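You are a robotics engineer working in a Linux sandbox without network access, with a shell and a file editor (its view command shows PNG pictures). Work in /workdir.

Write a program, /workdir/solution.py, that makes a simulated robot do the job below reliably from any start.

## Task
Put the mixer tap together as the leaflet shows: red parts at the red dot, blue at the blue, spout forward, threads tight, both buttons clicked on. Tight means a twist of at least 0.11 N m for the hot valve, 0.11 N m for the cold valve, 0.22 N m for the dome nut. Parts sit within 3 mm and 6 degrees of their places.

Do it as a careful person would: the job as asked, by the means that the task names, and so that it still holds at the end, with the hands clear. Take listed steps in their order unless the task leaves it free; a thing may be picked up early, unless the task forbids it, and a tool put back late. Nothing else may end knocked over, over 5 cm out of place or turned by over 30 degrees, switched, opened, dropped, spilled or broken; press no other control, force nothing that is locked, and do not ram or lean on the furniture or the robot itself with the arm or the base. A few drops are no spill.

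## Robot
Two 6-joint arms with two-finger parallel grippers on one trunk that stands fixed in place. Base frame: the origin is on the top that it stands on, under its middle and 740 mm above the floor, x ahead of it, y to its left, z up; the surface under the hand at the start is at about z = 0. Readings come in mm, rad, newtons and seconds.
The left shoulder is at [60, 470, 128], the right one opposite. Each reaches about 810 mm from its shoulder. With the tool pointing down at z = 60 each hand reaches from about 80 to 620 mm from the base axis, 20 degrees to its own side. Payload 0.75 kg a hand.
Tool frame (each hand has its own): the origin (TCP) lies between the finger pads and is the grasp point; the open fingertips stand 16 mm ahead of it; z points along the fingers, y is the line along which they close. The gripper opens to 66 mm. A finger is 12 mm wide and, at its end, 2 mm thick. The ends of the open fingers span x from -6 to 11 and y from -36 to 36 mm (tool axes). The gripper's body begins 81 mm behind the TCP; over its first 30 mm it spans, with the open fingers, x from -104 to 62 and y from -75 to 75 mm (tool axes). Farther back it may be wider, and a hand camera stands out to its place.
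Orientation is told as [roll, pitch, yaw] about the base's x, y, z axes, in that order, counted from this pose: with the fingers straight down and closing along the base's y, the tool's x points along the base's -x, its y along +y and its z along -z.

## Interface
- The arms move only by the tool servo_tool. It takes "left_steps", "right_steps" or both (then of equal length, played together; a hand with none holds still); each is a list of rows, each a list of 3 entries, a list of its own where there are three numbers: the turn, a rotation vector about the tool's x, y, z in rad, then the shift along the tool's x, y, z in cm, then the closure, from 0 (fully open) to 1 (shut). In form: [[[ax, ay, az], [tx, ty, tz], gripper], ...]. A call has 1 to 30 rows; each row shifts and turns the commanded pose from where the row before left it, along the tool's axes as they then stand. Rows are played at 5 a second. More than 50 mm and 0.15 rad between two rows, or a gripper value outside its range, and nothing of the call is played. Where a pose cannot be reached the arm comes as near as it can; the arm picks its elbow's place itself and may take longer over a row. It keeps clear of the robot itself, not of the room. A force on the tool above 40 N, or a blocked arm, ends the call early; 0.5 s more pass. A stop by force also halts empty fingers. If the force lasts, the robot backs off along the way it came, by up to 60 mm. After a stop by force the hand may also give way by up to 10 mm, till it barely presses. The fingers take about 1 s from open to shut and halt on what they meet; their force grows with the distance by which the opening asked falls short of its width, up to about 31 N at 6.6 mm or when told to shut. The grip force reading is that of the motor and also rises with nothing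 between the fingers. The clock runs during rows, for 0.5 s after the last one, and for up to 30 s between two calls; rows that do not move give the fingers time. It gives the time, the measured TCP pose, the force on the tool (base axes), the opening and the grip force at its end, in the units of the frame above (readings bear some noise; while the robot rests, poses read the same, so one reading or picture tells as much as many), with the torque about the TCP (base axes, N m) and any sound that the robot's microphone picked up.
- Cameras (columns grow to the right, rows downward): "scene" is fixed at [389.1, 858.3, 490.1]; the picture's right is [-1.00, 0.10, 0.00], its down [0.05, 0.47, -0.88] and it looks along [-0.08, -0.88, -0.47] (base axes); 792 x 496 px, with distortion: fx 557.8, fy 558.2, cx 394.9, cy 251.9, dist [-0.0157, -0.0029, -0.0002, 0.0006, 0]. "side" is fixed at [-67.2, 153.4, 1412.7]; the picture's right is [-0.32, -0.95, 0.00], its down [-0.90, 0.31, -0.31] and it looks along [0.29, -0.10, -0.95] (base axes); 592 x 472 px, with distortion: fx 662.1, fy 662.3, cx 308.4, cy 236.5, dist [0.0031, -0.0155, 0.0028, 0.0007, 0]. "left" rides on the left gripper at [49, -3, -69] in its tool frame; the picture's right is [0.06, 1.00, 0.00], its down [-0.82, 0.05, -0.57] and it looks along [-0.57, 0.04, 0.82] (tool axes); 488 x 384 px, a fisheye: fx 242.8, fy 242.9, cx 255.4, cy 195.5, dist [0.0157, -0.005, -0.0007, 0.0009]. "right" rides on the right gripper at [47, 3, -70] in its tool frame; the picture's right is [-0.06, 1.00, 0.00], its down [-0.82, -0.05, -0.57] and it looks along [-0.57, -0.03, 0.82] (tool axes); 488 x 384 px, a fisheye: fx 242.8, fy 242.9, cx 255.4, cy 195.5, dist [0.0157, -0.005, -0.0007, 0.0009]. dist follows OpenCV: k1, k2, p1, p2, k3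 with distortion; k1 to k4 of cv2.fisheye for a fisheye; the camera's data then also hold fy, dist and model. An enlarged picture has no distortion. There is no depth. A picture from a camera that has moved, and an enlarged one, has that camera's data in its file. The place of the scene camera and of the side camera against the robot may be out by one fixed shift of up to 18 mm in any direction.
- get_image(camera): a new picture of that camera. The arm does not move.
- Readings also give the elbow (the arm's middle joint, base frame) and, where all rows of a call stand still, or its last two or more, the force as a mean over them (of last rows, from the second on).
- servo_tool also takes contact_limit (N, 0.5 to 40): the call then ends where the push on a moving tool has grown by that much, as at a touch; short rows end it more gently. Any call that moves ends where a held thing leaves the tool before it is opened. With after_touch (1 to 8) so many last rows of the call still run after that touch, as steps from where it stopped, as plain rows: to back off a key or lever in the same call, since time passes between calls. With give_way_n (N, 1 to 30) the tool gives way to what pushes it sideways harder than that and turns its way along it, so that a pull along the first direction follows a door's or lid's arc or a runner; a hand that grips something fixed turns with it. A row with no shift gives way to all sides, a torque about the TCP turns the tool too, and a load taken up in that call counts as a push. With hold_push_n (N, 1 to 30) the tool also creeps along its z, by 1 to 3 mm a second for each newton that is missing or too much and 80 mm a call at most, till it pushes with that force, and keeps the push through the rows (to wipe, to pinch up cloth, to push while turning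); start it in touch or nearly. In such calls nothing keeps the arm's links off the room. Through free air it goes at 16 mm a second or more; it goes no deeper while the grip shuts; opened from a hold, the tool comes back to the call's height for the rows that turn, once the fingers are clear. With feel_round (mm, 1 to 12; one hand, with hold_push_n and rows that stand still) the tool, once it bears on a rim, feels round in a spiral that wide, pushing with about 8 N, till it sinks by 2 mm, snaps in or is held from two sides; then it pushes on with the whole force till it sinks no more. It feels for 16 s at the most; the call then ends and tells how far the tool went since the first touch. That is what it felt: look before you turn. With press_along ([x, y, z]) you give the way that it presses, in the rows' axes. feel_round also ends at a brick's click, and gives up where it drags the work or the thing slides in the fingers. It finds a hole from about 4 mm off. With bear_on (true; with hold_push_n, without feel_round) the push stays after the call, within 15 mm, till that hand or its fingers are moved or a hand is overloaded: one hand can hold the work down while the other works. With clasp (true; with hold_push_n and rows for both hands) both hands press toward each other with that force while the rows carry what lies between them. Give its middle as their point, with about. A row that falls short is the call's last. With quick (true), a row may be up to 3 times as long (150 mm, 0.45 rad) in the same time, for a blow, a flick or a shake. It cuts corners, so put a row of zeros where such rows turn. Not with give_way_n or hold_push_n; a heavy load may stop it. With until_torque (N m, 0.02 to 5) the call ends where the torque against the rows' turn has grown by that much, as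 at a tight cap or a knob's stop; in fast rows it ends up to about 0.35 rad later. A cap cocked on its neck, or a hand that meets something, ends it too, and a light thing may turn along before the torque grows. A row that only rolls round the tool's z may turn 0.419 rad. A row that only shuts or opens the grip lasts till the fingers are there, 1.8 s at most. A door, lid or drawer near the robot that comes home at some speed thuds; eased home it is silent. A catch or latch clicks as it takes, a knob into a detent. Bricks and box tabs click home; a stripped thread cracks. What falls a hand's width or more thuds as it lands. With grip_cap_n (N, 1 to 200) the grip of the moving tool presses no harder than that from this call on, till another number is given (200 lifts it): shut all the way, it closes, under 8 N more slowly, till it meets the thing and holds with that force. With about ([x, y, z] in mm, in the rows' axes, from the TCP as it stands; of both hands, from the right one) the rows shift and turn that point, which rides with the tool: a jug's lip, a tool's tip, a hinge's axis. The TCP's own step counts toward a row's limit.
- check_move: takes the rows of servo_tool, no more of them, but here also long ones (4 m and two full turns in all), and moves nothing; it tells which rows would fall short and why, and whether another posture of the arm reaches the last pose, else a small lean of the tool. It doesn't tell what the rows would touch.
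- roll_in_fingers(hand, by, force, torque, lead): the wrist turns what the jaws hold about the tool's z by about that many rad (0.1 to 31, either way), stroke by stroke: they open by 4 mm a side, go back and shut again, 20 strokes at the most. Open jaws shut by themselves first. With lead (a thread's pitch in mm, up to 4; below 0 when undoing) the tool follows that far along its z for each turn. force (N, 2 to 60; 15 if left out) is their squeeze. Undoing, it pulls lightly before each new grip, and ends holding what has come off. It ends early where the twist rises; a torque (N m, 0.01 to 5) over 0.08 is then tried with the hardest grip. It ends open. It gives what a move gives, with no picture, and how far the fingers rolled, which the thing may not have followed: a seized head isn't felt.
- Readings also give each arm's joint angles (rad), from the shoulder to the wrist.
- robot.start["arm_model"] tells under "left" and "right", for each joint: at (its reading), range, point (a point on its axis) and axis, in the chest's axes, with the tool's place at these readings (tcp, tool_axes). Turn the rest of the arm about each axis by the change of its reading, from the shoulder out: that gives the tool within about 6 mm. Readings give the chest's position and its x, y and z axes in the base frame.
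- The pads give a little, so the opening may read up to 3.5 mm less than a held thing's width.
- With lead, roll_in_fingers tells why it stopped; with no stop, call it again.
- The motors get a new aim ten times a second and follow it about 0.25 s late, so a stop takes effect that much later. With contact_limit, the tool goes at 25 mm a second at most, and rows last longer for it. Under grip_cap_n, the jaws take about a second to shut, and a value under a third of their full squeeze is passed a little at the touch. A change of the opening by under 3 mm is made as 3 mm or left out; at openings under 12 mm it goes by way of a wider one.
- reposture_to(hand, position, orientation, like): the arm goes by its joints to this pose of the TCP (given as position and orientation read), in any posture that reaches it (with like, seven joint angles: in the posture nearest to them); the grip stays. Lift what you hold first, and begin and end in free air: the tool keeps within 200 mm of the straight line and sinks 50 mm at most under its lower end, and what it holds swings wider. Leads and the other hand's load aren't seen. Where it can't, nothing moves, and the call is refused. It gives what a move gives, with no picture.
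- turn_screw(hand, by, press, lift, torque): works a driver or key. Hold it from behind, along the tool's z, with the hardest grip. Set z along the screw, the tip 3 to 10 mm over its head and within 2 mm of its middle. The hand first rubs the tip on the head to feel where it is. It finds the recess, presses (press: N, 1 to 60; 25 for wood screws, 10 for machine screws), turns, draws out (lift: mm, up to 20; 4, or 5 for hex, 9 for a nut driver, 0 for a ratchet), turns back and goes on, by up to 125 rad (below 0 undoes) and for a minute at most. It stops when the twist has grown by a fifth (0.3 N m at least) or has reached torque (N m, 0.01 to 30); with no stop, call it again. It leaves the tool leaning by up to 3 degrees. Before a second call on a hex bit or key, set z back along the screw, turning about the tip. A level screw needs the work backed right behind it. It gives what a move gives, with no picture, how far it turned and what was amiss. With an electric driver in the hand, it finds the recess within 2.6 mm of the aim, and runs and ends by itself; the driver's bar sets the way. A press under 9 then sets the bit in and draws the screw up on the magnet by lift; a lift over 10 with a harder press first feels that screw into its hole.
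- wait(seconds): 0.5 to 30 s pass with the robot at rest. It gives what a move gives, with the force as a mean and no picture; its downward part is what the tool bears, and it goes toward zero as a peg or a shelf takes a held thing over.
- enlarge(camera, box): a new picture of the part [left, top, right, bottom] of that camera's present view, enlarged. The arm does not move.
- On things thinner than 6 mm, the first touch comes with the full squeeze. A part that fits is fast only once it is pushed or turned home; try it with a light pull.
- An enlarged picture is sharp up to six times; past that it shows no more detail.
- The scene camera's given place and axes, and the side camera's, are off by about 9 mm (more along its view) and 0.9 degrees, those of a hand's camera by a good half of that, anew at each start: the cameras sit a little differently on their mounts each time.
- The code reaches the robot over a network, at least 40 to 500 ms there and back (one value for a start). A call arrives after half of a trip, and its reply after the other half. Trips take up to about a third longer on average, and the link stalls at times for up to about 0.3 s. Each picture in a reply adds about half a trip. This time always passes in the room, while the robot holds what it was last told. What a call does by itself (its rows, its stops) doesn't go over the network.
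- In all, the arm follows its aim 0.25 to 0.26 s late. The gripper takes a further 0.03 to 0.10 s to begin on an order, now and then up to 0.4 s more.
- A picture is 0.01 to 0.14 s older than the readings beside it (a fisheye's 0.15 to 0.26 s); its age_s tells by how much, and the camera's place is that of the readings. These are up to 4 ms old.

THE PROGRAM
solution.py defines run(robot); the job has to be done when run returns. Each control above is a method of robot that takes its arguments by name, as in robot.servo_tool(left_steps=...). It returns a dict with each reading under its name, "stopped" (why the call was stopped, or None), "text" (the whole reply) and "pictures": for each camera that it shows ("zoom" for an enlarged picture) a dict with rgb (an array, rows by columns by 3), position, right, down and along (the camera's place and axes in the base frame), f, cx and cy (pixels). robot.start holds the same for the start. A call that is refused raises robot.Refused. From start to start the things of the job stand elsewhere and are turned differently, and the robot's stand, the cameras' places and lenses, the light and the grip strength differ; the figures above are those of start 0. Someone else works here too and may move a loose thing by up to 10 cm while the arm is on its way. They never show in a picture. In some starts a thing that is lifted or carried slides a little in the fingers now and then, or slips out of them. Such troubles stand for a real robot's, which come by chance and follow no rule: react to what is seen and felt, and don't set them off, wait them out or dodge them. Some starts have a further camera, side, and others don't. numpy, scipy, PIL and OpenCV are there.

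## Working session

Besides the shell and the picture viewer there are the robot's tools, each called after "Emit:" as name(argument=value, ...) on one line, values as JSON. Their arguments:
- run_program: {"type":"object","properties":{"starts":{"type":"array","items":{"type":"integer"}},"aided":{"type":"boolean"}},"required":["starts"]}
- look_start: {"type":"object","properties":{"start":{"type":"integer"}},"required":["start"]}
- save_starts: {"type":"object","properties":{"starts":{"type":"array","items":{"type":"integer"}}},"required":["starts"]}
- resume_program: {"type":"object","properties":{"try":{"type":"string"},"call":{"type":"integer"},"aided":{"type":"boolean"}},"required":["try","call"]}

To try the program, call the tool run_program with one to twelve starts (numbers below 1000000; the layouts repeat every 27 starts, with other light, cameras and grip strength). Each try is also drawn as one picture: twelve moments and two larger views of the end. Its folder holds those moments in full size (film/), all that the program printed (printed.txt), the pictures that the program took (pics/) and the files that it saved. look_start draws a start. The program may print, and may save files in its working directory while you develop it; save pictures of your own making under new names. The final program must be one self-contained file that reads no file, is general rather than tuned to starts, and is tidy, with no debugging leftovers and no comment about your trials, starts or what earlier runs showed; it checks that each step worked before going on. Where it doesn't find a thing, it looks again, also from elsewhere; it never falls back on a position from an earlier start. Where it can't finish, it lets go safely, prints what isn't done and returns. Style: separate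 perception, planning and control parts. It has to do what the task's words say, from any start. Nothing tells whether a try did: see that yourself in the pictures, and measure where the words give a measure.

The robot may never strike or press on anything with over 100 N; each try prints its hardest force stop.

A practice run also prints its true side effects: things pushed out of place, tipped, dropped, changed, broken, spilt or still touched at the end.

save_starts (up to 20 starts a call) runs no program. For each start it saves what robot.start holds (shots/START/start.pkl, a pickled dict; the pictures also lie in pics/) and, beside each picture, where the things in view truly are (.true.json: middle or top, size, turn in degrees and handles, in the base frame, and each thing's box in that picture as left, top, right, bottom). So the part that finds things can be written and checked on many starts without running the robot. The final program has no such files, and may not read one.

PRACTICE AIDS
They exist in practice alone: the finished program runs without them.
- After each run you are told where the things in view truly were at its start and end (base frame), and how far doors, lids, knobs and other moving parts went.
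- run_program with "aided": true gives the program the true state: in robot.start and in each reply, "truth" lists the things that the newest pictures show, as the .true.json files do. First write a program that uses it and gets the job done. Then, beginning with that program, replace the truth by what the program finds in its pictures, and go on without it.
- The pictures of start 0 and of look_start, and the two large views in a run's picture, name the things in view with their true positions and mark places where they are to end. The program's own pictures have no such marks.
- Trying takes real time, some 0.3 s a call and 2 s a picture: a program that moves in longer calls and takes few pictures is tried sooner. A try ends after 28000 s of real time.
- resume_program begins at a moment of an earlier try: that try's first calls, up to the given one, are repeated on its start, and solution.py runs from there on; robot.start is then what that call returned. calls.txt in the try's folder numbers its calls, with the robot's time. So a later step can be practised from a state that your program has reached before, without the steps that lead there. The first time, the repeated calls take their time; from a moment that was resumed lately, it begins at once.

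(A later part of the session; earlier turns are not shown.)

```bash
cd /workdir; sed -n 45,80p runs/029_start66/log.txt | cut -c1-190; echo ...; sed -n 305,378p runs/029_start66/log.txt | cut -c1-190
```

```text
[66 148s]    sweep l 4 off [ 0.8  0.3 -2.3 -0.1  0.2 -0.2] mrad [-3.  5.  0.  4. -2. -6.]
[67 148s] inspect [523.8 246.8  20. ] -> ('cold shroud', array([535.2, 248.7,   8.2]), 0) ['shroud 0.76 253', 'nut 0.44 140', 'ring 0.34 117']
[68 154s]    sweep l 19 off [ 1.1  0.4 -0.3  0.1  0.2  0.3] mrad [-1.  6. -4. -2.  2.  4.]
[69 154s] inspect [336.5 411.7  20. ] -> ('dome nut', array([331.4, 411.8,   6.1]), 18) ['nut 0.64 198', 'shroud 0.34 93', 'ring 0.24 92']
[69 154s] == draw_in real 174
[70 158s]    sweep l 8 off [-0.6 -0.3  1.7 -0.2 -0.  -0. ] mrad [-1. -1. -5.  3.  5. -1.]
[72 166s]    sweep r 31 off [ 0.5 -0.8  5.7  0.8 -0.1 -0.3] mrad [ -3. -11.   0.   4.  -0.   3.]
[74 166s]    tap 0.72 512 [ 0.4  0.8 -0.6 -0.2 -0.2  0.2] at [427.5 -32.8  -0.6]
[78 171s]   trim [0.8 0.7] r w58.0 F[-3.6, -7.5, 0.2]
[81 175s]   grip 0 r w41.8 F[-2.0, -1.7, -0.2]
[81 175s]   closed off by [ 0.3 -2.1 -2.3 -0.3 -0.  -0.5]
[82 177s]   drag [402.  -36.5  74.3] r w42.0 F[18.6, 13.5, -0.2]
[83 178s]   drag [380.4 -39.4  74.3] r w41.8 F[19.1, 10.0, 0.1]
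[84 180s]   drag [373.3 -17.8  74.2] r w41.8 F[-1.1, -23.2, 0.2]
[85 182s] STOPPED stopped in row 5 (right hand): the held thing left the tool; the commanded pose is now the measured 
[85 182s]   drag [308.7   2.7  65.5] r w0.0 F[0.9, 2.7, 0.6]
[87 185s]   grip 54 r w53.5 F[0.9, 3.3, 0.7]
[89 192s]    sweep r 19 off [ 0.1  1.5 -0.9 -0.2 -0.1 -0. ] mrad [  3.  13. -21.  -4.  10.   1.]
[90 192s]   body found [388.7 -18.6] -112
[91 197s]    sweep r 16 off [ 0.2 -0.6 -3.6 -0.5  0.3  0.2] mrad [-1.  4.  4.  1. -1. -4.]
[93 197s]    tap 0.66 456 [-1.4  0.5 -0.8 -0.3 -0.1  0.1] at [387.3 -18.1  -0.8]
[94 199s]   trim [ 0.3 -0.6] r w58.0 F[0.5, 0.6, 2.7]
[96 202s]   grip 0 r w41.8 F[-7.3, -11.6, 0.2]
[96 202s]   closed off by [-0.7 -1.7 -3.2 -0.4  0.2 -0.2]
[97 204s]   drag [366.5 -22.   75.6] r w42.0 F[18.3, 9.3, -1.2]
[98 206s]   drag [345.1 -26.1  75.5] r w42.0 F[17.6, 10.8, -0.5]
[99 208s]   drag [338.3  -8.9  75.9] r w42.0 F[-0.4, -20.0, -6.6]
[101 210s]   grip 54 r w53.8 F[-2.2, -5.0, -1.3]
[103 216s]    sweep r 17 off [ 0.   2.6 -3.3 -0.4  0.3  0.3] mrad [  3.  14. -10.   0.   5.  -3.]
[104 216s]   body found [348.7  -8.3] -113
[104 216s] ===== install hot valve real 245
[104 216s]  pick hot valve left at [511.2 217.8  20.4] tilt 90 hold (29, 3) lean -100 open 40
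[105 224s]    sweep r 21 off [-1.1 -0.1  1.8 -0.3 -0.1 -0.1] mrad [ 7. -2. -5. -6.  7.  7.]
[106 229s]    sweep l 21 off [-0.6 -0.5  0.3 -0.3  0.1 -0.2] mrad [-1. -3.  4.  7. -3. -6.]
[107 229s]    fit valve 0.82 226 [ 0.4 -0.9  0.   0.1  0.  -0.1]
[110 232s]   trim [-0.2 -0.4] l w39.9 F[-2.0, 1.5, 1.4]
...
[389 692s]    slide spout 0.50 203 [ 0.   0.  -0.2 -1.5 -0.8  0.8]
[389 692s]   on tap spout [-0.  -0.  -0.2] tilt 1.7 yaw 0
[389 692s] ===== install upper glide ring real 858
[389 692s]  pick upper glide ring left at [482.4 322.2  20.7] tilt 1 hold (2.3, 3.8) lean -10 open 56
[390 698s]    sweep r 19 off [-0.7  0.9 -0.3  0.2 -0.3  0.1] mrad [ 3. -5.  5.  2. -5.  3.]
[391 702s]    sweep l 16 off [ 0.9  0.5  0.9  0.1  0.2 -0.2] mrad [-2.  2. -8.  2.  8. -7.]
[392 702s]    fit ring 0.88 306 [ 0.8 -0.6 -1.9  0.8 -0.  -5.9]
[393 704s]   trim [ 0.6 -0.2] l w55.6 F[1.5, -0.2, 2.9]
[395 707s]   grip 0 l w37.8 F[-2.4, -0.5, 4.9]
[395 707s]   closed off by [-0.4 -0.4 -1.7  0.2  0.1 -0.1]
[396 708s] == offer  upper glide ring real 874
[397 715s]    sweep l 30 off [-1.1 -1.3 -4.3  0.3  0.2 -0.2] mrad [ 3.  8.  0.  1. -1. -0.]
[399 715s]    tap 0.73 472 [-0.5  0.2  0.8  0.3  0.1  0.1] at [345.   -6.8   0.9]
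[399 715s]    fit ring 0.70 214 [ 0.5 -0.2 -1.1  0.8  0.1 -0.1]
[399 715s]   in hand l w37.8 F[8.0, -13.7, 3.0] lie [ 0.1  1.  44. ] tilt 0.8 yaw -120
[403 718s]    tap 0.65 384 [-0.2 -0.3 -0.1  0.   0.1  0.1] at [344.8  -7.    0.8]
[403 718s]    fit ring 0.73 220 [-0.2 -0.3 -0.3 -0.1  0.2  0. ]
[403 718s]   in hand l w37.8 F[4.6, -7.6, -0.5] lie [ 0.4 -0.3 22.9] tilt 0.3 yaw -119
[403 718s]   trim [ 0.3 -0.4] l w37.8 F[4.6, -7.6, -0.5] lie [ 0.4 -0.3 22.9] tilt 0.3 yaw -119
[405 721s]    fit ring 0.80 160 [ 0.3  0.3 -0.   0.1  0.2  0.1]
[405 721s]   in hand l w37.8 F[6.1, -11.1, 3.0] lie [ 0.2 -0.1 10.5] tilt 0.4 yaw -119
[407 724s]   push 2.0 l w37.8 F[-2.0, 4.2, 2.4] lie [-0.9  0.4  5.3] tilt 0.7 yaw -119
[409 726s]   grip 52 l w51.7 F[-1.7, 2.2, -2.2]
[411 731s]    sweep l 12 off [ 0.4  0.1 -2.8  0.1 -0.1 -0.1] mrad [ 0.  1.  7. -2. -7. -1.]
[413 731s]    tap 0.67 565 [ 0.5  0.3 -0.5 -0.2 -0.2  0. ] at [345.3  -6.7   0.3]
[413 731s]    slide ring 0.70 139 [ 0.1  0.1  2.7 -0.7 -1.5 -2.3]
[413 731s]   on tap upper glide ring [-0.1 -0.1  2.7] tilt 1.7 yaw -121
[413 731s] PRINT Trying again: the upper glide ring is not in its seat
[413 731s] == recover real 910
[414 733s] ===== install upper glide ring real 911
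[415 738s]    sweep l 20 off [-1.9 -1.6  1.2 -0.3 -0.1  0.3] mrad [ 6. -6.  0.  4.  3. 11.]
[416 743s]    sweep r 23 off [ 1.6 -0.5  0.9  0.3 -0.1 -0.2] mrad [-4. -2.  1.  1. -4.  0.]
[418 743s]    tap 0.70 704 [-0.3  0.6 -1.2 -0.1 -0.1 -0.1] at [345.1  -6.2  -0.9]
[418 743s]    slide ring 0.61 127 [ 0.4 -0.2  0.7 -0.4  0.2 -2.5]
[418 743s]    fit ring 0.84 182 [ 0.3 -1.1  2.4 -1.3 -2.5 -0.4]
[418 743s]   on tap upper glide ring [-0.7  0.9  2.4] tilt 2.9 yaw -121
[418 743s] ===== install dome nut real 922
[418 743s]  pick dome nut left at [331.4 411.8   6.1] tilt 18 hold (20, 8) lean -10 open 56
[419 749s]    sweep r 23 off [ 0.1  0.2  0.2  0.2 -0.1 -0.1] mrad [-2. -1.  0.  3. -1.  1.]
[420 753s]    sweep l 14 off [-1.5  0.4 -1.5  0.1  0.4  0.3] mrad [-0.  2.  3. -3.  1.  7.]
[421 753s]    fit nut 0.70 210 [ 0.3 -0.5 -0.5 -0.1  0.2 -0. ]
[422 755s]   trim [ 0.5 -0.1] l w55.6 F[0.2, 0.2, 2.8]
[424 758s]   grip 0 l w38.2 F[1.4, 1.2, 7.0]
[424 758s]   closed off by [-0.3  0.  -1.1 -0.3 -0.1 -0.2]
[425 759s] == offer  dome nut real 937
[427 768s]    sweep l 39 off [-1.3  0.9  2.8 -0.1 -0.2 -0. ] mrad [  2. -10.   9.  -3.  -3.   1.]
[429 768s]    tap 0.69 711 [ 0.4 -0.3  1.8  0.3  0.2  0.1] at [345.4  -6.5   1. ]
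[429 768s]    fit nut 0.80 212 [ 0.   1.  -0.3 -0.4  0.2  0.1]
[429 768s]   in hand l w38.0 F[-6.8, 11.1, -5.6] lie [ 3.1 -2.1 46.3] tilt 0.9 yaw -149
[433 772s]    tap 0.71 507 [ 0.  -0.2  0.  -0.1 -0.  -0.1] at [345.5  -6.7   1. ]
[433 772s]    fit nut 0.77 207 [-0.2 -0.2  0.1 -0.  -0.  -0. ]
[433 772s]   in hand l w38.0 F[4.0, -6.5, -0.1] lie [ 0.4 -1.6 12.5] tilt 0.8 yaw -149
[438 777s]   trim [-0.3 -0.4] l w38.0 F[0.8, -1.7, -1.3] lie [-0.1 -0.5 14. ] tilt 0.6 yaw -149
[440 778s]    fit nut 0.83 218 [ 0.5  0.1  0.1 -0.2  0.2  0.1]
[440 778s]   in hand l w38.2 F[6.2, -11.0, 5.6] lie [-0.4  0.1  5.7] tilt 0.2 yaw -149
[442 781s]   push 2.0 l w38.0 F[-4.6, 8.6, 2.6] lie [-0.5  0.1  5.8] tilt 0.3 yaw -149
[444 784s]   grip 52 l w52.1 F[0.0, 2.1, 0.0]
[446 789s]    sweep l 13 off [-0.2 -0.8 -2.6  0.1  0.2 -0. ] mrad [ 1.  4.  3.  1. -3.  0.]
[448 789s]    tap 0.63 455 [-0.4  1.1  0.4  0.4  0.1  0.1] at [345.1  -5.6   1.3]
[448 789s]    slide nut 0.82 233 [-0.1 -0.1  4.9 -0.5 -0.2  2.6]
[448 789s]   on tap dome nut [0.  0.1 4.9] tilt 0.5 yaw -147
[448 789s] == screw dome nut real 988
[448 789s] PRINT Trying again: no hand reaches the dome nut from above
[448 789s] == recover real 988
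[449 790s] ===== install dome nut real 989
[450 795s]    sweep l 20 off [-1.6 -0.7 -0.1 -0.2 -0.1  0. ] mrad [ 2. -7.  5.  3. -2.  3.]
[451 800s]    sweep r 23 off [-0.4 -0.8  1.3  0.1 -0.1  0.1] mrad [ 0. -5.  3. -1. -1. -1.]
[453 800s]    tap 0.72 594 [-0.5 -0.5 -1.5 -0.8 -0.1 -0. ] at [344.5  -6.1  -0.1]
[453 800s]    slide nut 0.69 211 [-0.1  0.1  4.6  0.2  0.   0.2]
[453 800s]   on tap dome nut [ 0.1 -0.   4.6] tilt 0.2 yaw -146
[453 800s] == screw dome nut real 998
[453 800s] PRINT Trying again: no hand reaches the dome nut from above
[453 800s] == recover real 998
[454 802s] ===== install dome nut real 999
```

```bash
cd /workdir; cat tmp/c1.py; python tmp/c1.py runs/029_start63 574 597; grep -c "left the tool" runs/029_*/log.txt; cat tmp/p1.py; cat dev/layout.py
```

```text
import pickle, sys, numpy as np
np.set_printoptions(precision=2, suppress=True, linewidth=200)
d=pickle.load(open(sys.argv[1]+'/log.pkl','rb'))
a,b=int(sys.argv[2]),int(sys.argv[3])
for n,kw,r in d['calls']:
    if a<=n<=b:
        h='left' if 'left_steps' in kw else 'right'
        rows=kw[h+'_steps']
        print(n,h,len(rows),'pos',r[h+'_position'],r[h+'_orientation'],'q',r[h+'_joint angles'],'F',r[h+'_force'],r['stopped'] and r['stopped'][:60], [k for k in r if k not in ('stopped',) and 'left' not in k and 'right' not in k and 'chest' not in k and k!='time_s'])
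574 right 30 pos [320.6, -11.7, 194.7] [0.012, -0.131, 2.768] q [1.005, 0.737, 0.0, 0.555, 0.133, 1.883, -1.726] F [-5.6, -9.9, -3.9] None []
575 right 8 pos [297.1, 14.4, 98.3] [0.001, -0.143, 2.976] q [1.066, 0.754, 0.0, 0.85, 0.133, 1.587, -1.911] F [7.1, 14.2, 1.0] None []
577 right 3 pos [298.2, 15.9, 76.5] [0.014, -0.146, 2.969] q [1.066, 0.782, 0.0, 0.871, 0.133, 1.55, -1.911] F [-4.6, -8.1, 5.1] None []
578 right 1 pos [297.8, 15.5, 76.5] [0.017, -0.152, 2.974] q [1.065, 0.785, 0.0, 0.864, 0.136, 1.559, -1.916] F [-4.2, -7.4, 2.0] None []
579 right 1 pos [297.4, 15.4, 76.7] [0.022, -0.157, 2.972] q [1.065, 0.791, 0.0, 0.859, 0.14, 1.567, -1.916] F [-3.8, -8.0, 2.2] None []
580 right 3 pos [297.6, 22.8, 64.6] [-0.012, -0.145, 2.979] q [1.07, 0.794, 0.0, 0.89, 0.141, 1.496, -1.922] F [3.1, 4.9, 10.7] None []
581 right 3 pos [297.5, 25.4, 60.3] [-0.023, -0.14, 2.979] q [1.073, 0.794, 0.0, 0.902, 0.14, 1.47, -1.922] F [3.7, 6.9, 18.1] None []
582 right 2 pos [298.5, 27.5, 62.8] [-0.033, -0.136, 2.981] q [1.073, 0.794, 0.0, 0.895, 0.14, 1.466, -1.922] F [-4.3, -8.8, -1.1] None []
583 right 1 pos [298.7, 28.0, 63.3] [-0.035, -0.134, 2.981] q [1.073, 0.794, 0.0, 0.892, 0.14, 1.466, -1.922] F [-3.6, -6.1, 0.1] None []
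584 right 4 pos [309.0, 26.8, 110.6] [-0.044, -0.133, 2.977] q [1.056, 0.798, 0.0, 0.728, 0.14, 1.62, -1.913] F [-2.2, -4.0, -3.7] None []
585 right 30 pos [292.5, -405.3, 290.4] [-0.006, 0.012, 0.314] q [0.276, -0.36, 0.0, 1.728, -0.005, 1.787, -0.04] F [5.9, 1.1, 3.5] None []
586 right 4 pos [261.9, -434.6, 282.5] [-0.027, 0.005, 0.021] q [0.197, -0.483, 0.0, 1.85, -0.024, 1.785, 0.171] F [2.4, 1.0, 1.5] None []
587 left 25 pos [311.5, 25.5, 102.3] [-0.035, 0.342, 0.265] q [0.929, 0.644, 0.0, 1.066, 0.332, 1.531, 1.168] F [-4.8, 7.2, -1.4] None []
589 left 3 pos [305.6, 18.4, 77.6] [0.086, 0.283, 0.302] q [0.979, 0.744, 0.0, 0.96, 0.244, 1.604, 1.255] F [-8.0, 15.2, 3.0] None []
590 left 1 pos [305.3, 18.4, 77.6] [0.087, 0.286, 0.304] q [0.977, 0.745, 0.0, 0.958, 0.248, 1.607, 1.255] F [-7.7, 14.6, 4.5] None []
591 left 1 pos [304.1, 18.1, 77.6] [0.089, 0.302, 0.311] q [0.974, 0.747, 0.0, 0.958, 0.262, 1.611, 1.258] F [-6.6, 14.3, 3.1] None []
592 left 1 pos [304.1, 17.9, 77.6] [0.089, 0.302, 0.311] q [0.974, 0.747, 0.0, 0.956, 0.264, 1.611, 1.258] F [-0.9, 8.3, 4.4] None []
593 left 4 pos [304.3, 17.1, 76.6] [0.061, 0.297, 0.303] q [0.974, 0.728, 0.0, 0.995, 0.265, 1.569, 1.246] F [0.8, 8.3, 32.8] None []
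594 left 6 pos [304.0, 18.4, 77.0] [0.024, 0.293, 0.293] q [0.97, 0.691, 0.0, 1.058, 0.272, 1.51, 1.227] F [-5.1, 6.6, -1.9] stopped in row 6 (left hand): the force on the tool passed i ['stops so far']
595 left 2 pos [304.0, 18.4, 77.0] [0.024, 0.293, 0.293] q [0.97, 0.691, 0.0, 1.058, 0.272, 1.51, 1.227] F [-0.2, 1.8, -0.6] None ['stops so far']
596 left 1 pos [304.1, 18.4, 77.0] [0.024, 0.293, 0.293] q [0.97, 0.691, 0.0, 1.058, 0.272, 1.51, 1.227] F [-0.9, 1.7, 0.4] None ['stops so far']
597 left 4 pos [318.0, 21.4, 117.8] [0.028, 0.291, 0.295] q [0.948, 0.7, 0.0, 0.904, 0.269, 1.658, 1.244] F [-6.7, 9.3, -2.0] None ['stops so far']
runs/029_start55/log.txt:2
runs/029_start61/log.txt:2
runs/029_start62/log.txt:2
runs/029_start63/log.txt:3
runs/029_start65/log.txt:0
runs/029_start66/log.txt:1
import sys; sys.path.insert(0,'/workdir/dev')
from layout import *
import time
for n in map(int,sys.argv[1:]):
    sc,arms=layout(n); P=Planner(sc,arms); t0=time.time(); g=P.body_goal()
    print(n,'body',sc.body[:2,3],'->',g[:2,3],[round(norm((g[:3,3]-a.model.shoulder)[:2])) for a in arms],f'{time.time()-t0:.1f}s',end=' ')
    if g is not sc.body:
        c,o=P.dragging(g); print('drag',round(c,1),o and (o[0].hand,round(o[1].lean*57.3)),end=' ')
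    sc.body=g; out=[]
    for p in sc.parts:
        t0=time.time(); tw=[q for q in sc.loose() if q.sort==p.sort and q.pose is not None]
        if not tw: out.append(p.name+' ?'); p.mounted=p.seat; continue
        c,o,q=min([(*P.mounting(p,q.pose,sc.obstacles(q),{}),q) for q in tw],key=lambda x:x[0]); p.pose,q.pose=q.pose,p.pose
        s=f"{''.join(w[0] for w in p.name.split())}:"
        if o: s+=f"{o[0].hand[0]}{o[1].lean*57.3:.0f}/{c:.0f}"
        if c>9:
            c,o=P.staging(p); s+=' STAGE '+(f"{o[0].hand[0]}{o[1].lean*57.3:.0f}/{c:.0f}" if o else 'NONE')
        if time.time()-t0>3: s+=f'({time.time()-t0:.0f}s)'
        out.append(s); p.mounted=p.seat
    print(' '.join(out),flush=True)
"""scenes from the truth files, for offline planning"""
from core import *
import json,glob
NAMES={'hot valve':VALVE,'cold valve':VALVE,'check valve':CHECK_VALVE,'glide ring':RING,'swivel spout':SPOUT,'dome nut':NUT,'valve shroud':SHROUD,'cross handle':HANDLE,'hot button':BUTTON,'cold button':BUTTON}
class A:
    def __init__(s,start,h): s.hand=h; s.model=ArmModel(start,h)
def things(n):
    seen={}
    for f in glob.glob(f'/workdir/shots/{n}/pics/*.true.json'):
        for t in json.load(open(f))['things']: seen[(t['name'],tuple(t['centre']))]=t
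    return list(seen.values())
def layout(n):
    start=pickle.load(open(f'/workdir/shots/{n}/start.pkl','rb')); arms=[A(start,h) for h in('left','right')]; sc=Scene([a.model for a in arms]); T=things(n)
    for t in T:
        c=np.array(t['centre'],float); y=np.radians(t['yaw'])
        if t['name']=='tap body': sc.body=frame(about_z(y),c*[1,1,0])
        if t['name']=='drying board': sc.furniture[BOARDS[int(np.sign(c[1]))]]=frame(about_z(y+np.pi/2),c*[1,1,0])
    sc.furniture[LEAFLET]=shift(max([560]+[t['centre'][0]+25 for t in T if abs(t['centre'][1])<240 and t['name'] in NAMES]),0,0)
    for t in T:
        if t['name'] not in NAMES: continue
        k=NAMES[t['name']]; c=np.array(t['centre'],float); y=np.radians(t['yaw'])
        ps=[p for p in sc.parts if p.kind is k and p.pose is None and (k not in(VALVE,BUTTON) or p.name==t['name'])]
        if not ps: continue
        if t['tilt']>45 and k is not SPOUT: R=along(level(y),x=-EZ)[:3,:3]
        elif k is SPOUT: R=about_z(y+np.pi/2)@(rot([np.radians(t['tilt']),0,0]) if t['tilt']>45 else about_y(np.radians(t['tilt'])))
        else:
            R=about_z(y)
            if t['tilt']>5:
                d=min([level(a) for a in np.arange(16)*np.pi/8],key=lambda d:sc.ground(c+d*np.arange(4,30,3)[:,None]).sum())
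                R=rot(np.cross(EZ,d)*np.radians(t['tilt']))@R
        ps[0].pose=sc.settle(k,frame(R,c-R@k.centre))
    return sc,arms
```

```bash
cd /workdir; for s in 55 61 62 63 65; do echo == $s; grep -n "drag \|body found\|left the tool" runs/029_start$s/log.txt | cut -c1-120; done; ls runs/029_start63/fits | awk -F_ '$1>570 && $1<600'
```

```text
== 55
1:[2 0s]   body found [ 411.6 -114.9] 11
92:[117 251s]   drag [ 374.5 -118.9   78.8] r w42.0 F[19.2, 7.8, -0.3]
93:[118 253s]   drag [360.9 -87.2  78.8] r w41.8 F[-6.0, -17.8, -5.6]
94:[119 255s]   drag [341.3 -88.3  76.8] r w40.2 F[19.9, 12.2, 0.3]
95:[120 257s] STOPPED stopped in row 4 (right hand): the held thing left the tool; the commanded pose is now the measure
96:[120 257s]   drag [309.8 -48.7  86.7] r w0.0 F[1.0, 2.4, 0.6]
99:[125 266s]   body found [343.3 -95.3] 6
105:[132 278s]   drag [342.  -70.3  81. ] r w41.0 F[-0.1, -12.7, -8.2]
106:[133 280s]   drag [321.7 -73.3  79. ] r w41.2 F[16.3, 8.7, -0.5]
107:[134 282s]   drag [307.6 -45.   79.4] r w41.0 F[-3.6, -18.2, -2.3]
108:[135 284s]   drag [298.8 -23.   78.8] r w41.0 F[-2.1, -20.1, -0.3]
109:[136 286s]   drag [283.7 -30.   77.5] r w41.2 F[15.6, 11.2, 0.1]
110:[137 288s]   drag [259.2  -2.9  77.9] r w39.0 F[-4.2, -18.4, -1.0]
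111:[138 290s] STOPPED stopped in row 5 (right hand): the held thing left the tool; the commanded pose is now the measur
112:[138 290s]   drag [208.7  -3.9  76.8] r w0.0 F[-1.5, -5.4, -1.2]
115:[143 300s]   body found [261.3 -12.5] 1
122:[154 323s]   drag [253.2   1.1  78.1] l w41.8 F[16.4, -13.9, 0.4]
123:[155 324s]   drag [234.4  12.1  77.2] l w41.8 F[16.2, -14.7, -0.3]
124:[156 326s]   drag [223.7  18.8  76.9] l w41.5 F[15.7, -14.1, 0.6]
127:[161 335s]   body found [226.4  17.8] -1
== 61
1:[1 0s]   body found [437.   75.8] -96
55:[78 184s]   drag [403.4  67.6  77.5] l w41.2 F[19.7, -10.0, 0.9]
56:[79 186s]   drag [377.6  70.6  76.4] l w41.2 F[18.6, -11.8, -0.4]
57:[80 188s]   drag [354.7  74.8  76.4] l w41.2 F[17.6, -10.6, -0.1]
58:[81 190s]   drag [331.9  80.4  76.3] l w41.2 F[16.3, -9.2, 0.3]
59:[82 192s]   drag [306.2  87.2  76.6] l w41.2 F[16.7, -11.3, -0.5]
60:[83 194s] STOPPED stopped in row 5 (left hand): the held thing left the tool; the commanded pose is now the measured 
61:[83 194s]   drag [255.1  79.8  72.3] l w0.0 F[-0.3, 0.6, 0.5]
64:[88 203s]   body found [316.5  96.5] -99
70:[98 219s]   drag [298.4 101.3  79.5] l w41.2 F[16.3, -7.6, -2.3]
71:[99 220s]   drag [290.9  80.7  77.5] l w41.6 F[-2.9, 20.6, -0.4]
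72:[100 222s]   drag [267.2  81.5  76.3] l w41.2 F[15.4, -12.9, 0.4]
73:[101 224s]   drag [254.   60.2  77.1] l w41.6 F[-0.8, 16.5, -5.4]
74:[102 226s]   drag [233.3  32.8  77.7] l w37.6 F[-0.3, 14.9, -4.0]
75:[103 228s] STOPPED stopped in row 5 (left hand): the held thing left the tool; the commanded pose is now the measured
76:[103 228s]   drag [191.2  31.8  76.6] l w0.0 F[-0.7, 0.7, -0.2]
79:[108 238s]   body found [245.2  36.1] -97
85:[115 251s]   drag [227.3  44.2  80.2] l w41.2 F[15.8, -11.4, 0.7]
86:[116 253s]   drag [211.1  23.8  77.6] l w41.6 F[1.6, 16.7, -3.1]
87:[117 255s]   drag [193.1  29.7  76.5] l w41.2 F[12.7, -10.5, -5.0]
90:[122 263s]   body found [201.4  34.3] -96
== 62
1:[2 0s]   body found [394.3  76.1] 56
57:[75 177s]   drag [379.7  93.2  80.6] l w41.7 F[21.9, -10.3, 1.7]
58:[76 180s] STOPPED stopped in row 5 (left hand): the held thing left the tool; the commanded pose is now the measured 
59:[76 180s]   drag [326.2  81.7  77. ] l w0.0 F[1.3, -0.7, 0.5]
62:[81 189s]   body found [364.8  99. ] 49
68:[91 204s]   drag [338.7 103.   78.8] l w41.2 F[19.6, -10.9, 1.1]
69:[92 206s]   drag [334.7  83.9  77.3] l w41.2 F[-3.0, 19.7, -3.1]
70:[93 207s]   drag [311.8  86.8  77.2] l w41.3 F[17.9, -10.0, 0.6]
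71:[94 209s]   drag [302.1  64.8  77.4] l w41.2 F[-1.0, 18.2, -3.6]
72:[95 211s]   drag [295.3  43.6  77.3] l w41.1 F[-0.1, 19.5, -0.9]
73:[96 212s]   drag [270.2  47.8  77.4] l w39.6 F[15.6, -12.3, 0.1]
74:[97 214s] STOPPED stopped in row 3 (left hand): the held thing left the tool; the commanded pose is now the measured 
75:[97 214s]   drag [232.5  23.2  84.2] l w0.0 F[-1.0, 4.1, -1.7]
78:[102 223s]   body found [283.5  57.3] 39
84:[111 236s]   drag [280.   36.7  78.3] l w41.6 F[-1.0, 19.9, -3.6]
85:[112 238s]   drag [271.5  14.8  77.9] l w41.6 F[0.2, 20.5, -4.9]
86:[113 240s]   drag [247.7  20.   77.5] l w41.1 F[17.0, -16.0, 1.2]
87:[114 241s]   drag [235.7   0.2  77.9] l w41.3 F[1.5, 18.5, -5.7]
90:[119 251s]   body found [245.7   4.3] 38
== 63
1:[1 0s]   body found [338.9 -37.7] 175
90:[110 214s]   drag [341.5 -43.9  77.5] r w41.1 F[20.4, 14.7, 0.4]
91:[111 215s]   drag [320.1 -52.9  77.2] r w41.1 F[15.8, 9.4, 0.5]
92:[112 217s]   drag [300.4 -62.6  77. ] r w41.1 F[17.8, 10.6, 0.7]
93:[113 218s]   drag [279.9 -70.2  77. ] r w41.1 F[17.6, 7.7, -1.0]
94:[114 220s]   drag [259.  -42.1  77.7] r w40.3 F[-0.6, -18.8, -2.0]
95:[115 222s] STOPPED stopped in row 5 (right hand): the held thing left the tool; the commanded pose is now the measure
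96:[115 222s]   drag [219.1  -7.1  83.4] r w0.0 F[0.9, 4.0, 1.3]
99:[120 230s]   body found [268.8 -44.5] 172
105:[127 241s]   drag [262.3 -26.1  78.4] r w41.1 F[3.2, -17.8, -3.8]
106:[128 242s]   drag [253.9  -7.4  77.7] r w41.1 F[3.7, -16.8, -2.9]
107:[129 244s]   drag [235.7 -16.2  77.5] r w41.4 F[17.3, 14.0, 0.6]
110:[134 252s]   body found [239.7 -18. ] 170
343:[429 702s] STOPPED stopped in row 24 (left hand): the held thing left the tool; the commanded pose is now the measur
344:[429 702s] PRINT Trying again: stopped in row 24 (left hand): the held thing left the tool; the commanded pose is no
== 65
1:[1 0s]   body found [323.5 -27.5] -146
56:[79 167s]   drag [308.9 -28.   77.8] r w41.7 F[21.9, 17.1, 0.2]
57:[80 168s]   drag [287.4 -33.2  76.2] r w41.4 F[17.5, 11.1, 0.5]
58:[81 170s]   drag [265.8  -3.5  76.7] r w41.2 F[-1.7, -18.8, -1.3]
59:[82 172s]   drag [250.5 -11.   76. ] r w41.2 F[16.5, 13.0, -0.5]
60:[83 173s]   drag [241.4   4.4  76.4] r w41.2 F[-4.9, -20.9, -5.8]
61:[84 175s]   drag [252.5  11.9  76.6] r w41.2 F[-15.7, -14.2, -4.3]
62:[85 176s]   drag [252.2   3.1  76.4] r w41.2 F[7.1, 22.5, -0.2]
65:[90 184s]   body found [257.   -1.7] -152
0572_ring.jpg
0576_ring.jpg
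0588_ring.jpg
```

```bash
cd /workdir; for f in runs/02[0-9]_*/log.txt; do echo "$f: $(grep -c 'left the tool' $f) $(grep 'HEARD' $f | grep -v snap | awk '{print $2,$4,$5}' | tr '\n' ';')"; done; cat src/c_models.py
```

```text
runs/025_start10/log.txt: 2 
runs/025_start19/log.txt: 0 
runs/025_start2/log.txt: 0 
runs/026_start27/log.txt: 3 
runs/026_start29/log.txt: 0 
runs/026_start31/log.txt: 2 
runs/026_start32/log.txt: 2 
runs/026_start37/log.txt: 3 
runs/026_start42/log.txt: 0 
runs/028_start30/log.txt: 0 
runs/028_start33/log.txt: 0 
runs/028_start44/log.txt: 0 
runs/028_start52/log.txt: 1 
runs/028_start54/log.txt: 0 
runs/028_start59/log.txt: 1 
runs/029_start55/log.txt: 2 
runs/029_start61/log.txt: 2 
runs/029_start62/log.txt: 2 
runs/029_start63/log.txt: 3 702s] thud ;
runs/029_start65/log.txt: 0 
runs/029_start66/log.txt: 1 
# ======================================================================================
# Perception: what the things look like (mm; a part's origin is the middle of its foot)
# ======================================================================================

PORT_X, PORT_Z, COLLAR_Z, POST_Z, DOT_Y, DOT_Z = 90.0, 81.4, 74.4, 135.0, -43.0, 37.5
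BOARD_Z, BOARD_HALF = 8.0, np.array([160.0, 120.0])
LEAFLET_WIDTH = 420.0
TIP = 16.0  # the fingertips' lead over the TCP
FULL_OPENING = 66.0


def body_shape():
    """The red dot lies at -x, the blue one at +x, both on the front side, -y."""
    shape = Shape(2.5)
    shape.hull(box_corners((-139.5, 139.5), (-59.5, 59.5), (0, 35.3)))
    shape.hull(box_corners((-114, 114), (-24, 24), (30, 59)))
    for side in (-1, 1):
        shape.line((-130, side * 59.8, 35.6), (130, side * 59.8, 35.6), (0, side, 1), 0.7, 60)
        shape.line((side * 139.8, -52, 35.6), (side * 139.8, 52, 35.6), (side, 0, 1), 0.7, 24)
        shape.circle(10.95, DOT_Z, shift(side * PORT_X, DOT_Y), weight=1.5)
        port = shift(side * PORT_X)
        shape.lathe([(18.95, 61), (18.95, PORT_Z)], port, [1], bore=10.1).mouth(11.85, PORT_Z, 10.4, 1.6, port)
    shape.lathe([(21, 61), (21, COLLAR_Z)], rims=[1])
    shape.lathe([(13.3, COLLAR_Z), (13.3, POST_Z - 1), (12, POST_Z)], rims=[1, 2], bore=8.1).mouth(9.45, POST_Z, 8.4, 1.1)
    for z in (85.5, 108.4):
        shape.circle(13.6, z, outward=(1, 0))
    return shape


def finger_corners(opening, side):
    gap = opening / 2
    corners = [(-3, 0, TIP), (7.1, 0, TIP), (-3, 1.5, TIP), (7.1, 1.5, TIP), (16.1, 22, -30), (-20, 22, -30),
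               (-29, 7.4, -55), (26, 7.4, -52), (-29, 27, -55), (26, 27, -52), (-20, 27, -81), (20, 27, -81),
               (-20, 8, -81), (20, 8, -81)]
    return np.array([(x, side * (gap + y), z) for x, y, z in corners])


def fingers_shape(opening):
    """The two fingers in the tool's frame, with the edges that the hand's camera sees against the room."""
    shape = Shape()
    for side in (-1, 1):
        corners = finger_corners(opening, side)
        shape.line(corners[3], corners[4], (1, side, 0), 1, 30)
        shape.line(corners[0], corners[6], (-1, -side, 0), 1, 40)
        shape.line(corners[0] + EX, corners[1] - EX, EZ, 1.5, 8)
    return shape


def fingers_screen(opening):
    shape = Shape()
    for side in (-1, 1):
        corners = finger_corners(opening, side)
        grown = corners + 0.5 * np.sign(corners - corners[:4].mean(0))
        shape.hull(grown[:7]).hull(np.vstack([grown[4:], [(12, side * (opening / 2 + 3), -12)]]))
    return shape


def hand_shape(opening):
    """All of the hand that could touch something."""
    shape = Shape()
    for side in (-1, 1):
        corners = finger_corners(opening, side)
        shape.hull(corners[:8]).hull(corners[4:])
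    shape.hull(box_corners((-22, 22), (-78, 78), (-112, -81)))
    shape.hull(box_corners((20, 63), (-20, 20), (-112, -73)))
    shape.hull(box_corners((-120, -20), (-24, 24), (-145, -91)))
    return shape.hull(box_corners((-35, 35), (-35, 35), (-230, -112)))


def board_shape(side):
    """The mat on the robot's left (side 1) or right, with its cups and pegs; x runs away from the robot."""
    shape = Shape(6.0).hull(box_corners((-160, 160), (-120, 120), (0, BOARD_Z - 0.3)))
    for sign in (-1, 1):
        shape.line((-148, sign * 120, BOARD_Z), (148, sign * 120, BOARD_Z), (0, sign, 1))
        shape.line((sign * 160, -108, BOARD_Z), (sign * 160, 108, BOARD_Z), (sign, 0, 1))
    for x, y, radius, top in FIXTURES[side]:
        shape.include(Shape(3.0).lathe([(radius, BOARD_Z), (radius, top)], rims=[1]), shift(x, y))
    return shape


def leaflet_shape(depth=140.0):
    """The sheet leans back along x from the middle of its lower edge."""
    half, top = LEAFLET_WIDTH / 2, np.array([depth, 0, 262.0])
    shape = Shape(6.0).hull(np.vstack([box_corners((0.5, 195), (-half, half), (0,)), top + half * EY, top - half * EY]))
    for side in (-1, 1):
        shape.line((0, side * half, 0), top + side * half * EY, (-1, side, 1))
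    return shape.line((0, -half, 0), (0, half, 0), (-1, 0, 1))


def capped(profile, hollow, groove=None, hole=None):
    """A turned part with a hollow of this radius in its foot."""
    shape = Shape(1.0).lathe(profile).circle(hollow, 0, outward=(0, -1), weight=1.5)
    if groove:
        shape.circle(np.interp(groove, *np.transpose(profile)[::-1]), groove, outward=(1, 0), weight=0.6)
    if hole:
        shape.circle(hole, profile[-1][1], weight=1.5)
    return shape


def ring_shape():
    shape = Shape(1.0).lathe([(20, 0), (20, 4.5)], bore=13.7).mouth(15.05, 4.5, 14.0, 0.75)
    return shape.circle(14.0, 0.75, outward=(-2, -0.5)).circle(15.05, 0, outward=(0, -1))


def valve_shape():
    shape = Shape(1.0).lathe([(8.3, 0), (9.7, 1.2), (9.7, 11), (9.7, 19.8)], rims=[0, 1, 2])
    shape.prism([level(np.pi / 6 + k * np.pi / 3)[:2] * 12.7 for k in range(6)], 19.8, 31.8)
    return shape.lathe([(7.9, 31.8), (7.9, 37.8)]).lathe([(3.95, 37.8), (3.95, 73), (3, 74)], rims=[0, 2])


def check_valve_shape():
    shape = Shape(1.0).lathe([(6.8, 0), (8, 1.2), (8, 45.9), (7, 47)], weight=0.7)
    for z in (6.0, 8.3, 36.5, 38.9):
        shape.circle(8.15, z, outward=(1, 0))
    return shape


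def handle_shape():
    shape = capped([(11, 0), (11, 19), (10, 20)], 4.5, hole=4.5)
    arm = [(4.7, 10.5), (3.4, 19), (5.45, 22.8), (5.45, 27), (2, 29.5)]
    for k in range(4):
        shape.lathe(arm, along(level(k * np.pi / 2), (0, 0, 12)), rims=())
    return shape


def spout_shape():
    """The sleeve stands on the origin and the spout points along x."""
    shape = Shape(1.5).lathe([(20, 0), (20, 38)], bore=13.9).mouth(14.7, 38, 14.2, 0.5).circle(16, 0, outward=(0, -1))
    bends = [(20, 0, 17.3), (58, 0, 17.3), (116, 0, 77), (147, 0, 77)]
    for a, b in zip(bends, bends[1:]):
        shape.rod(a, b, 8.4)
    return shape.rod((150, 0, 74), (150, 0, 56), 8.4).lathe([(10.5, 35), (10.5, 56)], shift(150))


class Kind:
    """A sort of part. It looks the same after a turn of 360 / folds degrees; no folds means that it is round.

    stances: the ways in which it can lie, each a turn and the number of headings to try it in.
    sure: the share of its outline that has to show. paint: the share of it that has to show its colour.
    marks: the points of it that catch the eye."""

    def __init__(self, name, shape, stances, sure, folds=0, paint=0.0, marks=None):
        self.name, self.shape, self.sure, self.folds, self.paint = name, shape, sure, folds, paint
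        self.cloud = shape.cloud(4.0)
        self.centre = (self.cloud.min(0) + self.cloud.max(0)) / 2 * [folds == 1, 0, 1]
        self.size = np.linalg.norm(self.cloud - self.centre, axis=1).max()
        self.marks = np.array(marks or [self.centre], float)
        self.rests = [self.resting(about_z(2 * np.pi * k / count) @ rot(vector))
                      for vector, count in stances for k in range(count)]

    def like(self, pose, other):
        """Of the poses that put the part in the same place as this one, the one that is turned most like the other."""
        spin = heading((inverse(pose) @ other)[:3, 0])
        return pose @ turn(EZ * (spin - wrap(spin, 2 * np.pi / self.folds) if self.folds else spin))

    def resting(self, rotation):
        """The pose with this turn, its middle over the origin and its lowest point at height zero."""
        return frame(rotation, np.r_[-(rotation @ self.centre)[:2], -(self.cloud @ rotation[2]).min()])


UPRIGHT, LEANING, LYING, UPTURNED = (0, 0, 0), (0, 0.33, 0), (0, np.pi / 2, 0), (0, np.pi, 0)
CAP_STANCES = [(UPRIGHT, 1), (LEANING, 8), (LYING, 16), (UPTURNED, 1)]
FIXTURES = {1: [(20, -60, 14.5, 20), (-43, 40, 12.5, 20), (105, 36, 17, 16)],
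            -1: [(20, 60, 14.5, 20), (35, -80, 13, 20), (-115, -80, 9, 42), (105, -36, 17, 16)]}
BODY = body_shape()
LEAFLET = leaflet_shape()
BOARDS = {side: board_shape(side) for side in FIXTURES}
VALVE = Kind("valve", valve_shape(), [(UPRIGHT, 5), (LYING, 24)], 0.55, 6, 0.08, [(0, 0, 18), (0, 0, 55)])
CHECK_VALVE = Kind("check valve", check_valve_shape(), [(UPRIGHT, 1), (LYING, 24)], 0.55, paint=0.3)
RING = Kind("ring", ring_shape(), [(UPRIGHT, 1), (LEANING, 8)], 0.68)
SPOUT = Kind("spout", spout_shape(), [(UPRIGHT, 32), ((0, 0.26, 0), 32), ((1.5, 0, 0), 32), ((-1.5, 0, 0), 32)], 0.45, 1,
             marks=[(0, 0, 19), (75, 0, 35), (140, 0, 65)])
NUT = Kind("nut", capped([(20.05, 0), (20.05, 29), (15, 34)], 14.5, 26.3), CAP_STANCES, 0.62)
SHROUD = Kind("shroud", capped([(19, 0), (18.05, 24), (15, 27)], 15, 19.4, 4.6), CAP_STANCES, 0.62)
HANDLE = Kind("handle", handle_shape(), [(UPRIGHT, 7), (UPTURNED, 7)], 0.45, 4)
BUTTON = Kind("button", capped([(9, 0), (9, 10.9), (7, 12.9)], 4.5, 6.0), CAP_STANCES + [((0, 0.65, 0), 8)], 0.62,
              paint=0.45)
```

```bash
cd /workdir; for f in runs/02[5-8]_*/log.txt; do echo "== $f"; grep -B3 -A2 'STOPPED.*left the tool' $f | cut -c1-130 | grep -v "^--" | head -14; done 2>/dev/null | head -90; ls runs/029_start65/fits | head -20
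```

```text
== runs/025_start10/log.txt
[107 223s]   trim [0.7 0.5] l w40.2 F[2.1, 0.7, -3.0]
[109 226s]   grip 0 l w24.1 F[-0.2, 0.9, 3.8]
[109 226s]   closed off by [ 1.5 -1.3 -0.1  0.2 -0.3 -0.1]
[110 228s] STOPPED stopped in row 5 (left hand): the held thing left the tool; the commanded pose is now the measured o
[110 228s] PRINT Trying again: stopped in row 5 (left hand): the held thing left the tool; the commanded pose is now the measured 
[110 228s] == recover real 210
== runs/025_start19/log.txt
== runs/025_start2/log.txt
== runs/026_start27/log.txt
[79 185s]   drag [320.5 -51.   77.6] r w41.2 F[2.8, -18.5, -4.7]
[80 186s]   drag [298.4 -68.1  77.2] r w40.7 F[17.4, 7.5, -0.1]
[81 188s]   drag [285.1 -41.7  77.6] r w38.6 F[-3.3, -20.0, -1.1]
[82 191s] STOPPED stopped in row 4 (right hand): the held thing left the tool; the commanded pose is now the measured 
[82 191s]   drag [264.9 -54.1  77.3] r w12.6 F[-1.9, -4.1, -0.6]
[85 194s]   grip 54 r w54.2 F[-3.0, -6.3, -0.9]
[213 430s]   grip 0 r w24.1 F[-1.1, 0.7, 3.5]
[213 430s]   closed off by [-1.3 -2.5 -0.5  0.   0.2 -0.4]
[214 432s] == offer  cold valve real 555
[215 435s] STOPPED stopped in row 6 (right hand): the held thing left the tool; the commanded pose is now the measured 
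[215 435s] PRINT Trying again: stopped in row 6 (right hand): the held thing left the tool; the commanded pose is now the measured
[215 435s] == recover real 558
== runs/026_start29/log.txt
== runs/026_start31/log.txt
[113 239s]   drag [366.6  11.6  81.5] l w41.9 F[17.0, -3.7, -1.3]
[114 241s]   drag [346.1  29.1  79.3] l w41.5 F[17.8, -8.4, -3.1]
[115 242s]   drag [335.5  26.7  80.1] l w41.5 F[-0.1, 14.1, -6.4]
[116 244s] STOPPED stopped in row 4 (left hand): the held thing left the tool; the commanded pose is now the measured o
[116 244s]   drag [311.3  53.5  78.7] l w0.0 F[-2.9, 8.3, 1.5]
[119 248s]   grip 54 l w54.2 F[-2.5, 4.5, -1.0]
[135 266s]   drag [325.2  23.4  80.6] l w41.9 F[20.4, -8.7, -1.0]
[136 268s]   drag [303.3  41.4  77.8] l w41.5 F[19.4, -11.6, -4.4]
[137 269s]   drag [292.9  36.8  78.1] l w41.2 F[1.6, 21.0, -2.4]
[138 271s] STOPPED stopped in row 4 (left hand): the held thing left the tool; the commanded pose is now the measured o
[138 271s]   drag [272.9  55.5  77.4] l w13.9 F[-1.3, 3.0, -0.3]
[141 275s]   grip 54 l w53.9 F[1.1, -1.4, 0.7]
== runs/026_start32/log.txt
[87 205s]   drag [258.8 -25.4  77.5] r w41.4 F[-2.0, -18.4, 0.0]
[88 207s]   drag [236.9 -38.9  76.3] r w38.8 F[11.8, 2.4, -3.1]
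[89 208s]   drag [216.3  -3.6  77.2] r w37.3 F[-1.3, -17.9, -2.2]
[90 210s] STOPPED stopped in row 4 (right hand): the held thing left the tool; the commanded pose is now the measured 
[90 210s]   drag [210.8 -19.2  78. ] r w13.5 F[-1.5, -7.6, 0.4]
[93 214s]   grip 54 r w53.5 F[-1.8, -3.0, 1.3]
[118 260s]   drag [217.8  -5.2  76.1] l w41.2 F[7.0, -20.9, -1.3]
[119 262s]   drag [222.1 -20.7  76.3] l w40.8 F[-7.0, 19.9, -0.2]
[120 263s]   drag [217.4  -4.8  76.6] l w37.1 F[6.8, -19.8, 0.8]
[121 265s] STOPPED stopped in row 4 (left hand): the held thing left the tool; the commanded pose is now the measured o
[121 265s]   drag [223.1 -19.8  88.6] l w0.0 F[-1.2, 4.5, -1.0]
[124 270s]   grip 54 l w53.9 F[-0.1, 0.9, -0.1]
== runs/026_start37/log.txt
[77 172s]   drag [351.7   0.4  81.2] l w41.2 F[16.0, -4.7, -3.5]
[78 173s]   drag [331.3  17.9  79.2] l w41.2 F[16.4, -9.0, -3.3]
[79 175s]   drag [320.5  15.   79.7] l w41.2 F[1.2, 15.4, -7.2]
[80 177s] STOPPED stopped in row 4 (left hand): the held thing left the tool; the commanded pose is now the measured o
[80 177s]   drag [257.5  17.4  82.3] l w0.0 F[-0.5, 2.6, 0.0]
[83 180s]   grip 54 l w53.0 F[6.2, 2.7, 5.2]
[98 199s]   drag [317.1   8.3  78.6] l w41.2 F[11.9, 4.9, -4.0]
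[99 201s]   drag [298.   26.2  76.4] l w41.2 F[17.5, -9.7, -3.7]
[100 202s]   drag [290.3   3.6  76.6] l w40.6 F[-3.3, 22.8, -2.6]
[101 204s] STOPPED stopped in row 4 (left hand): the held thing left the tool; the commanded pose is now the measured o
[101 204s]   drag [274.7  20.4  77. ] l w13.9 F[-1.7, 4.1, 0.8]
[104 208s]   grip 54 l w53.9 F[-2.0, 2.5, 0.6]
[123 238s]   drag [282.7  -1.1  78.8] r w41.9 F[9.5, -8.2, -2.0]
[124 239s]   drag [265.5 -21.1  76. ] r w40.3 F[16.5, 11.7, -2.8]
== runs/026_start42/log.txt
== runs/028_start30/log.txt
== runs/028_start33/log.txt
== runs/028_start44/log.txt
== runs/028_start52/log.txt
[119 258s]   drag [378.8 -12.4  81.1] r w41.2 F[-2.6, -21.7, 0.7]
[120 260s]   drag [350.2 -21.9  79.5] r w41.2 F[14.3, 14.3, -0.1]
[121 261s]   drag [342.3 -22.3  80.7] r w41.2 F[0.3, -20.8, -0.5]
[122 263s] STOPPED stopped in row 4 (right hand): the held thing left the tool; the commanded pose is now the measured 
[122 263s]   drag [284.5 -22.9  81.5] r w0.0 F[-0.7, -4.6, -0.7]
[125 267s]   grip 54 r w53.6 F[-1.4, -4.7, -0.6]
== runs/028_start54/log.txt
== runs/028_start59/log.txt
[117 240s]   drag [274.1 -36.5  79.6] r w41.4 F[-3.5, -18.9, 0.5]
[118 241s]   drag [254.  -51.2  78. ] r w41.3 F[17.8, 14.9, -2.6]
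[119 243s]   drag [233.7 -12.7  77.7] r w39.8 F[-3.7, -18.0, 0.0]
[120 245s] STOPPED stopped in row 4 (right hand): the held thing left the tool; the commanded pose is now the measured 
[120 245s]   drag [182.6 -28.2  81.4] r w0.0 F[-0.9, -3.6, -0.4]
[123 249s]   grip 54 r w54.2 F[-1.2, -3.2, -1.0]
0040_shroud.jpg
0043_ring.jpg
0046_valve.jpg
0050_spout.jpg
0052_button.jpg
0054_handle.jpg
0057_valve.jpg
0059_shroud.jpg
0061_check_valve.jpg
0063_ring.jpg
0065_nut.jpg
0067_button.jpg
0069_handle.jpg
0073_tap.jpg
0093_valve.jpg
0101_tap.jpg
0101_valve.jpg
0104_tap.jpg
0104_valve.jpg
0106_valve.jpg
```

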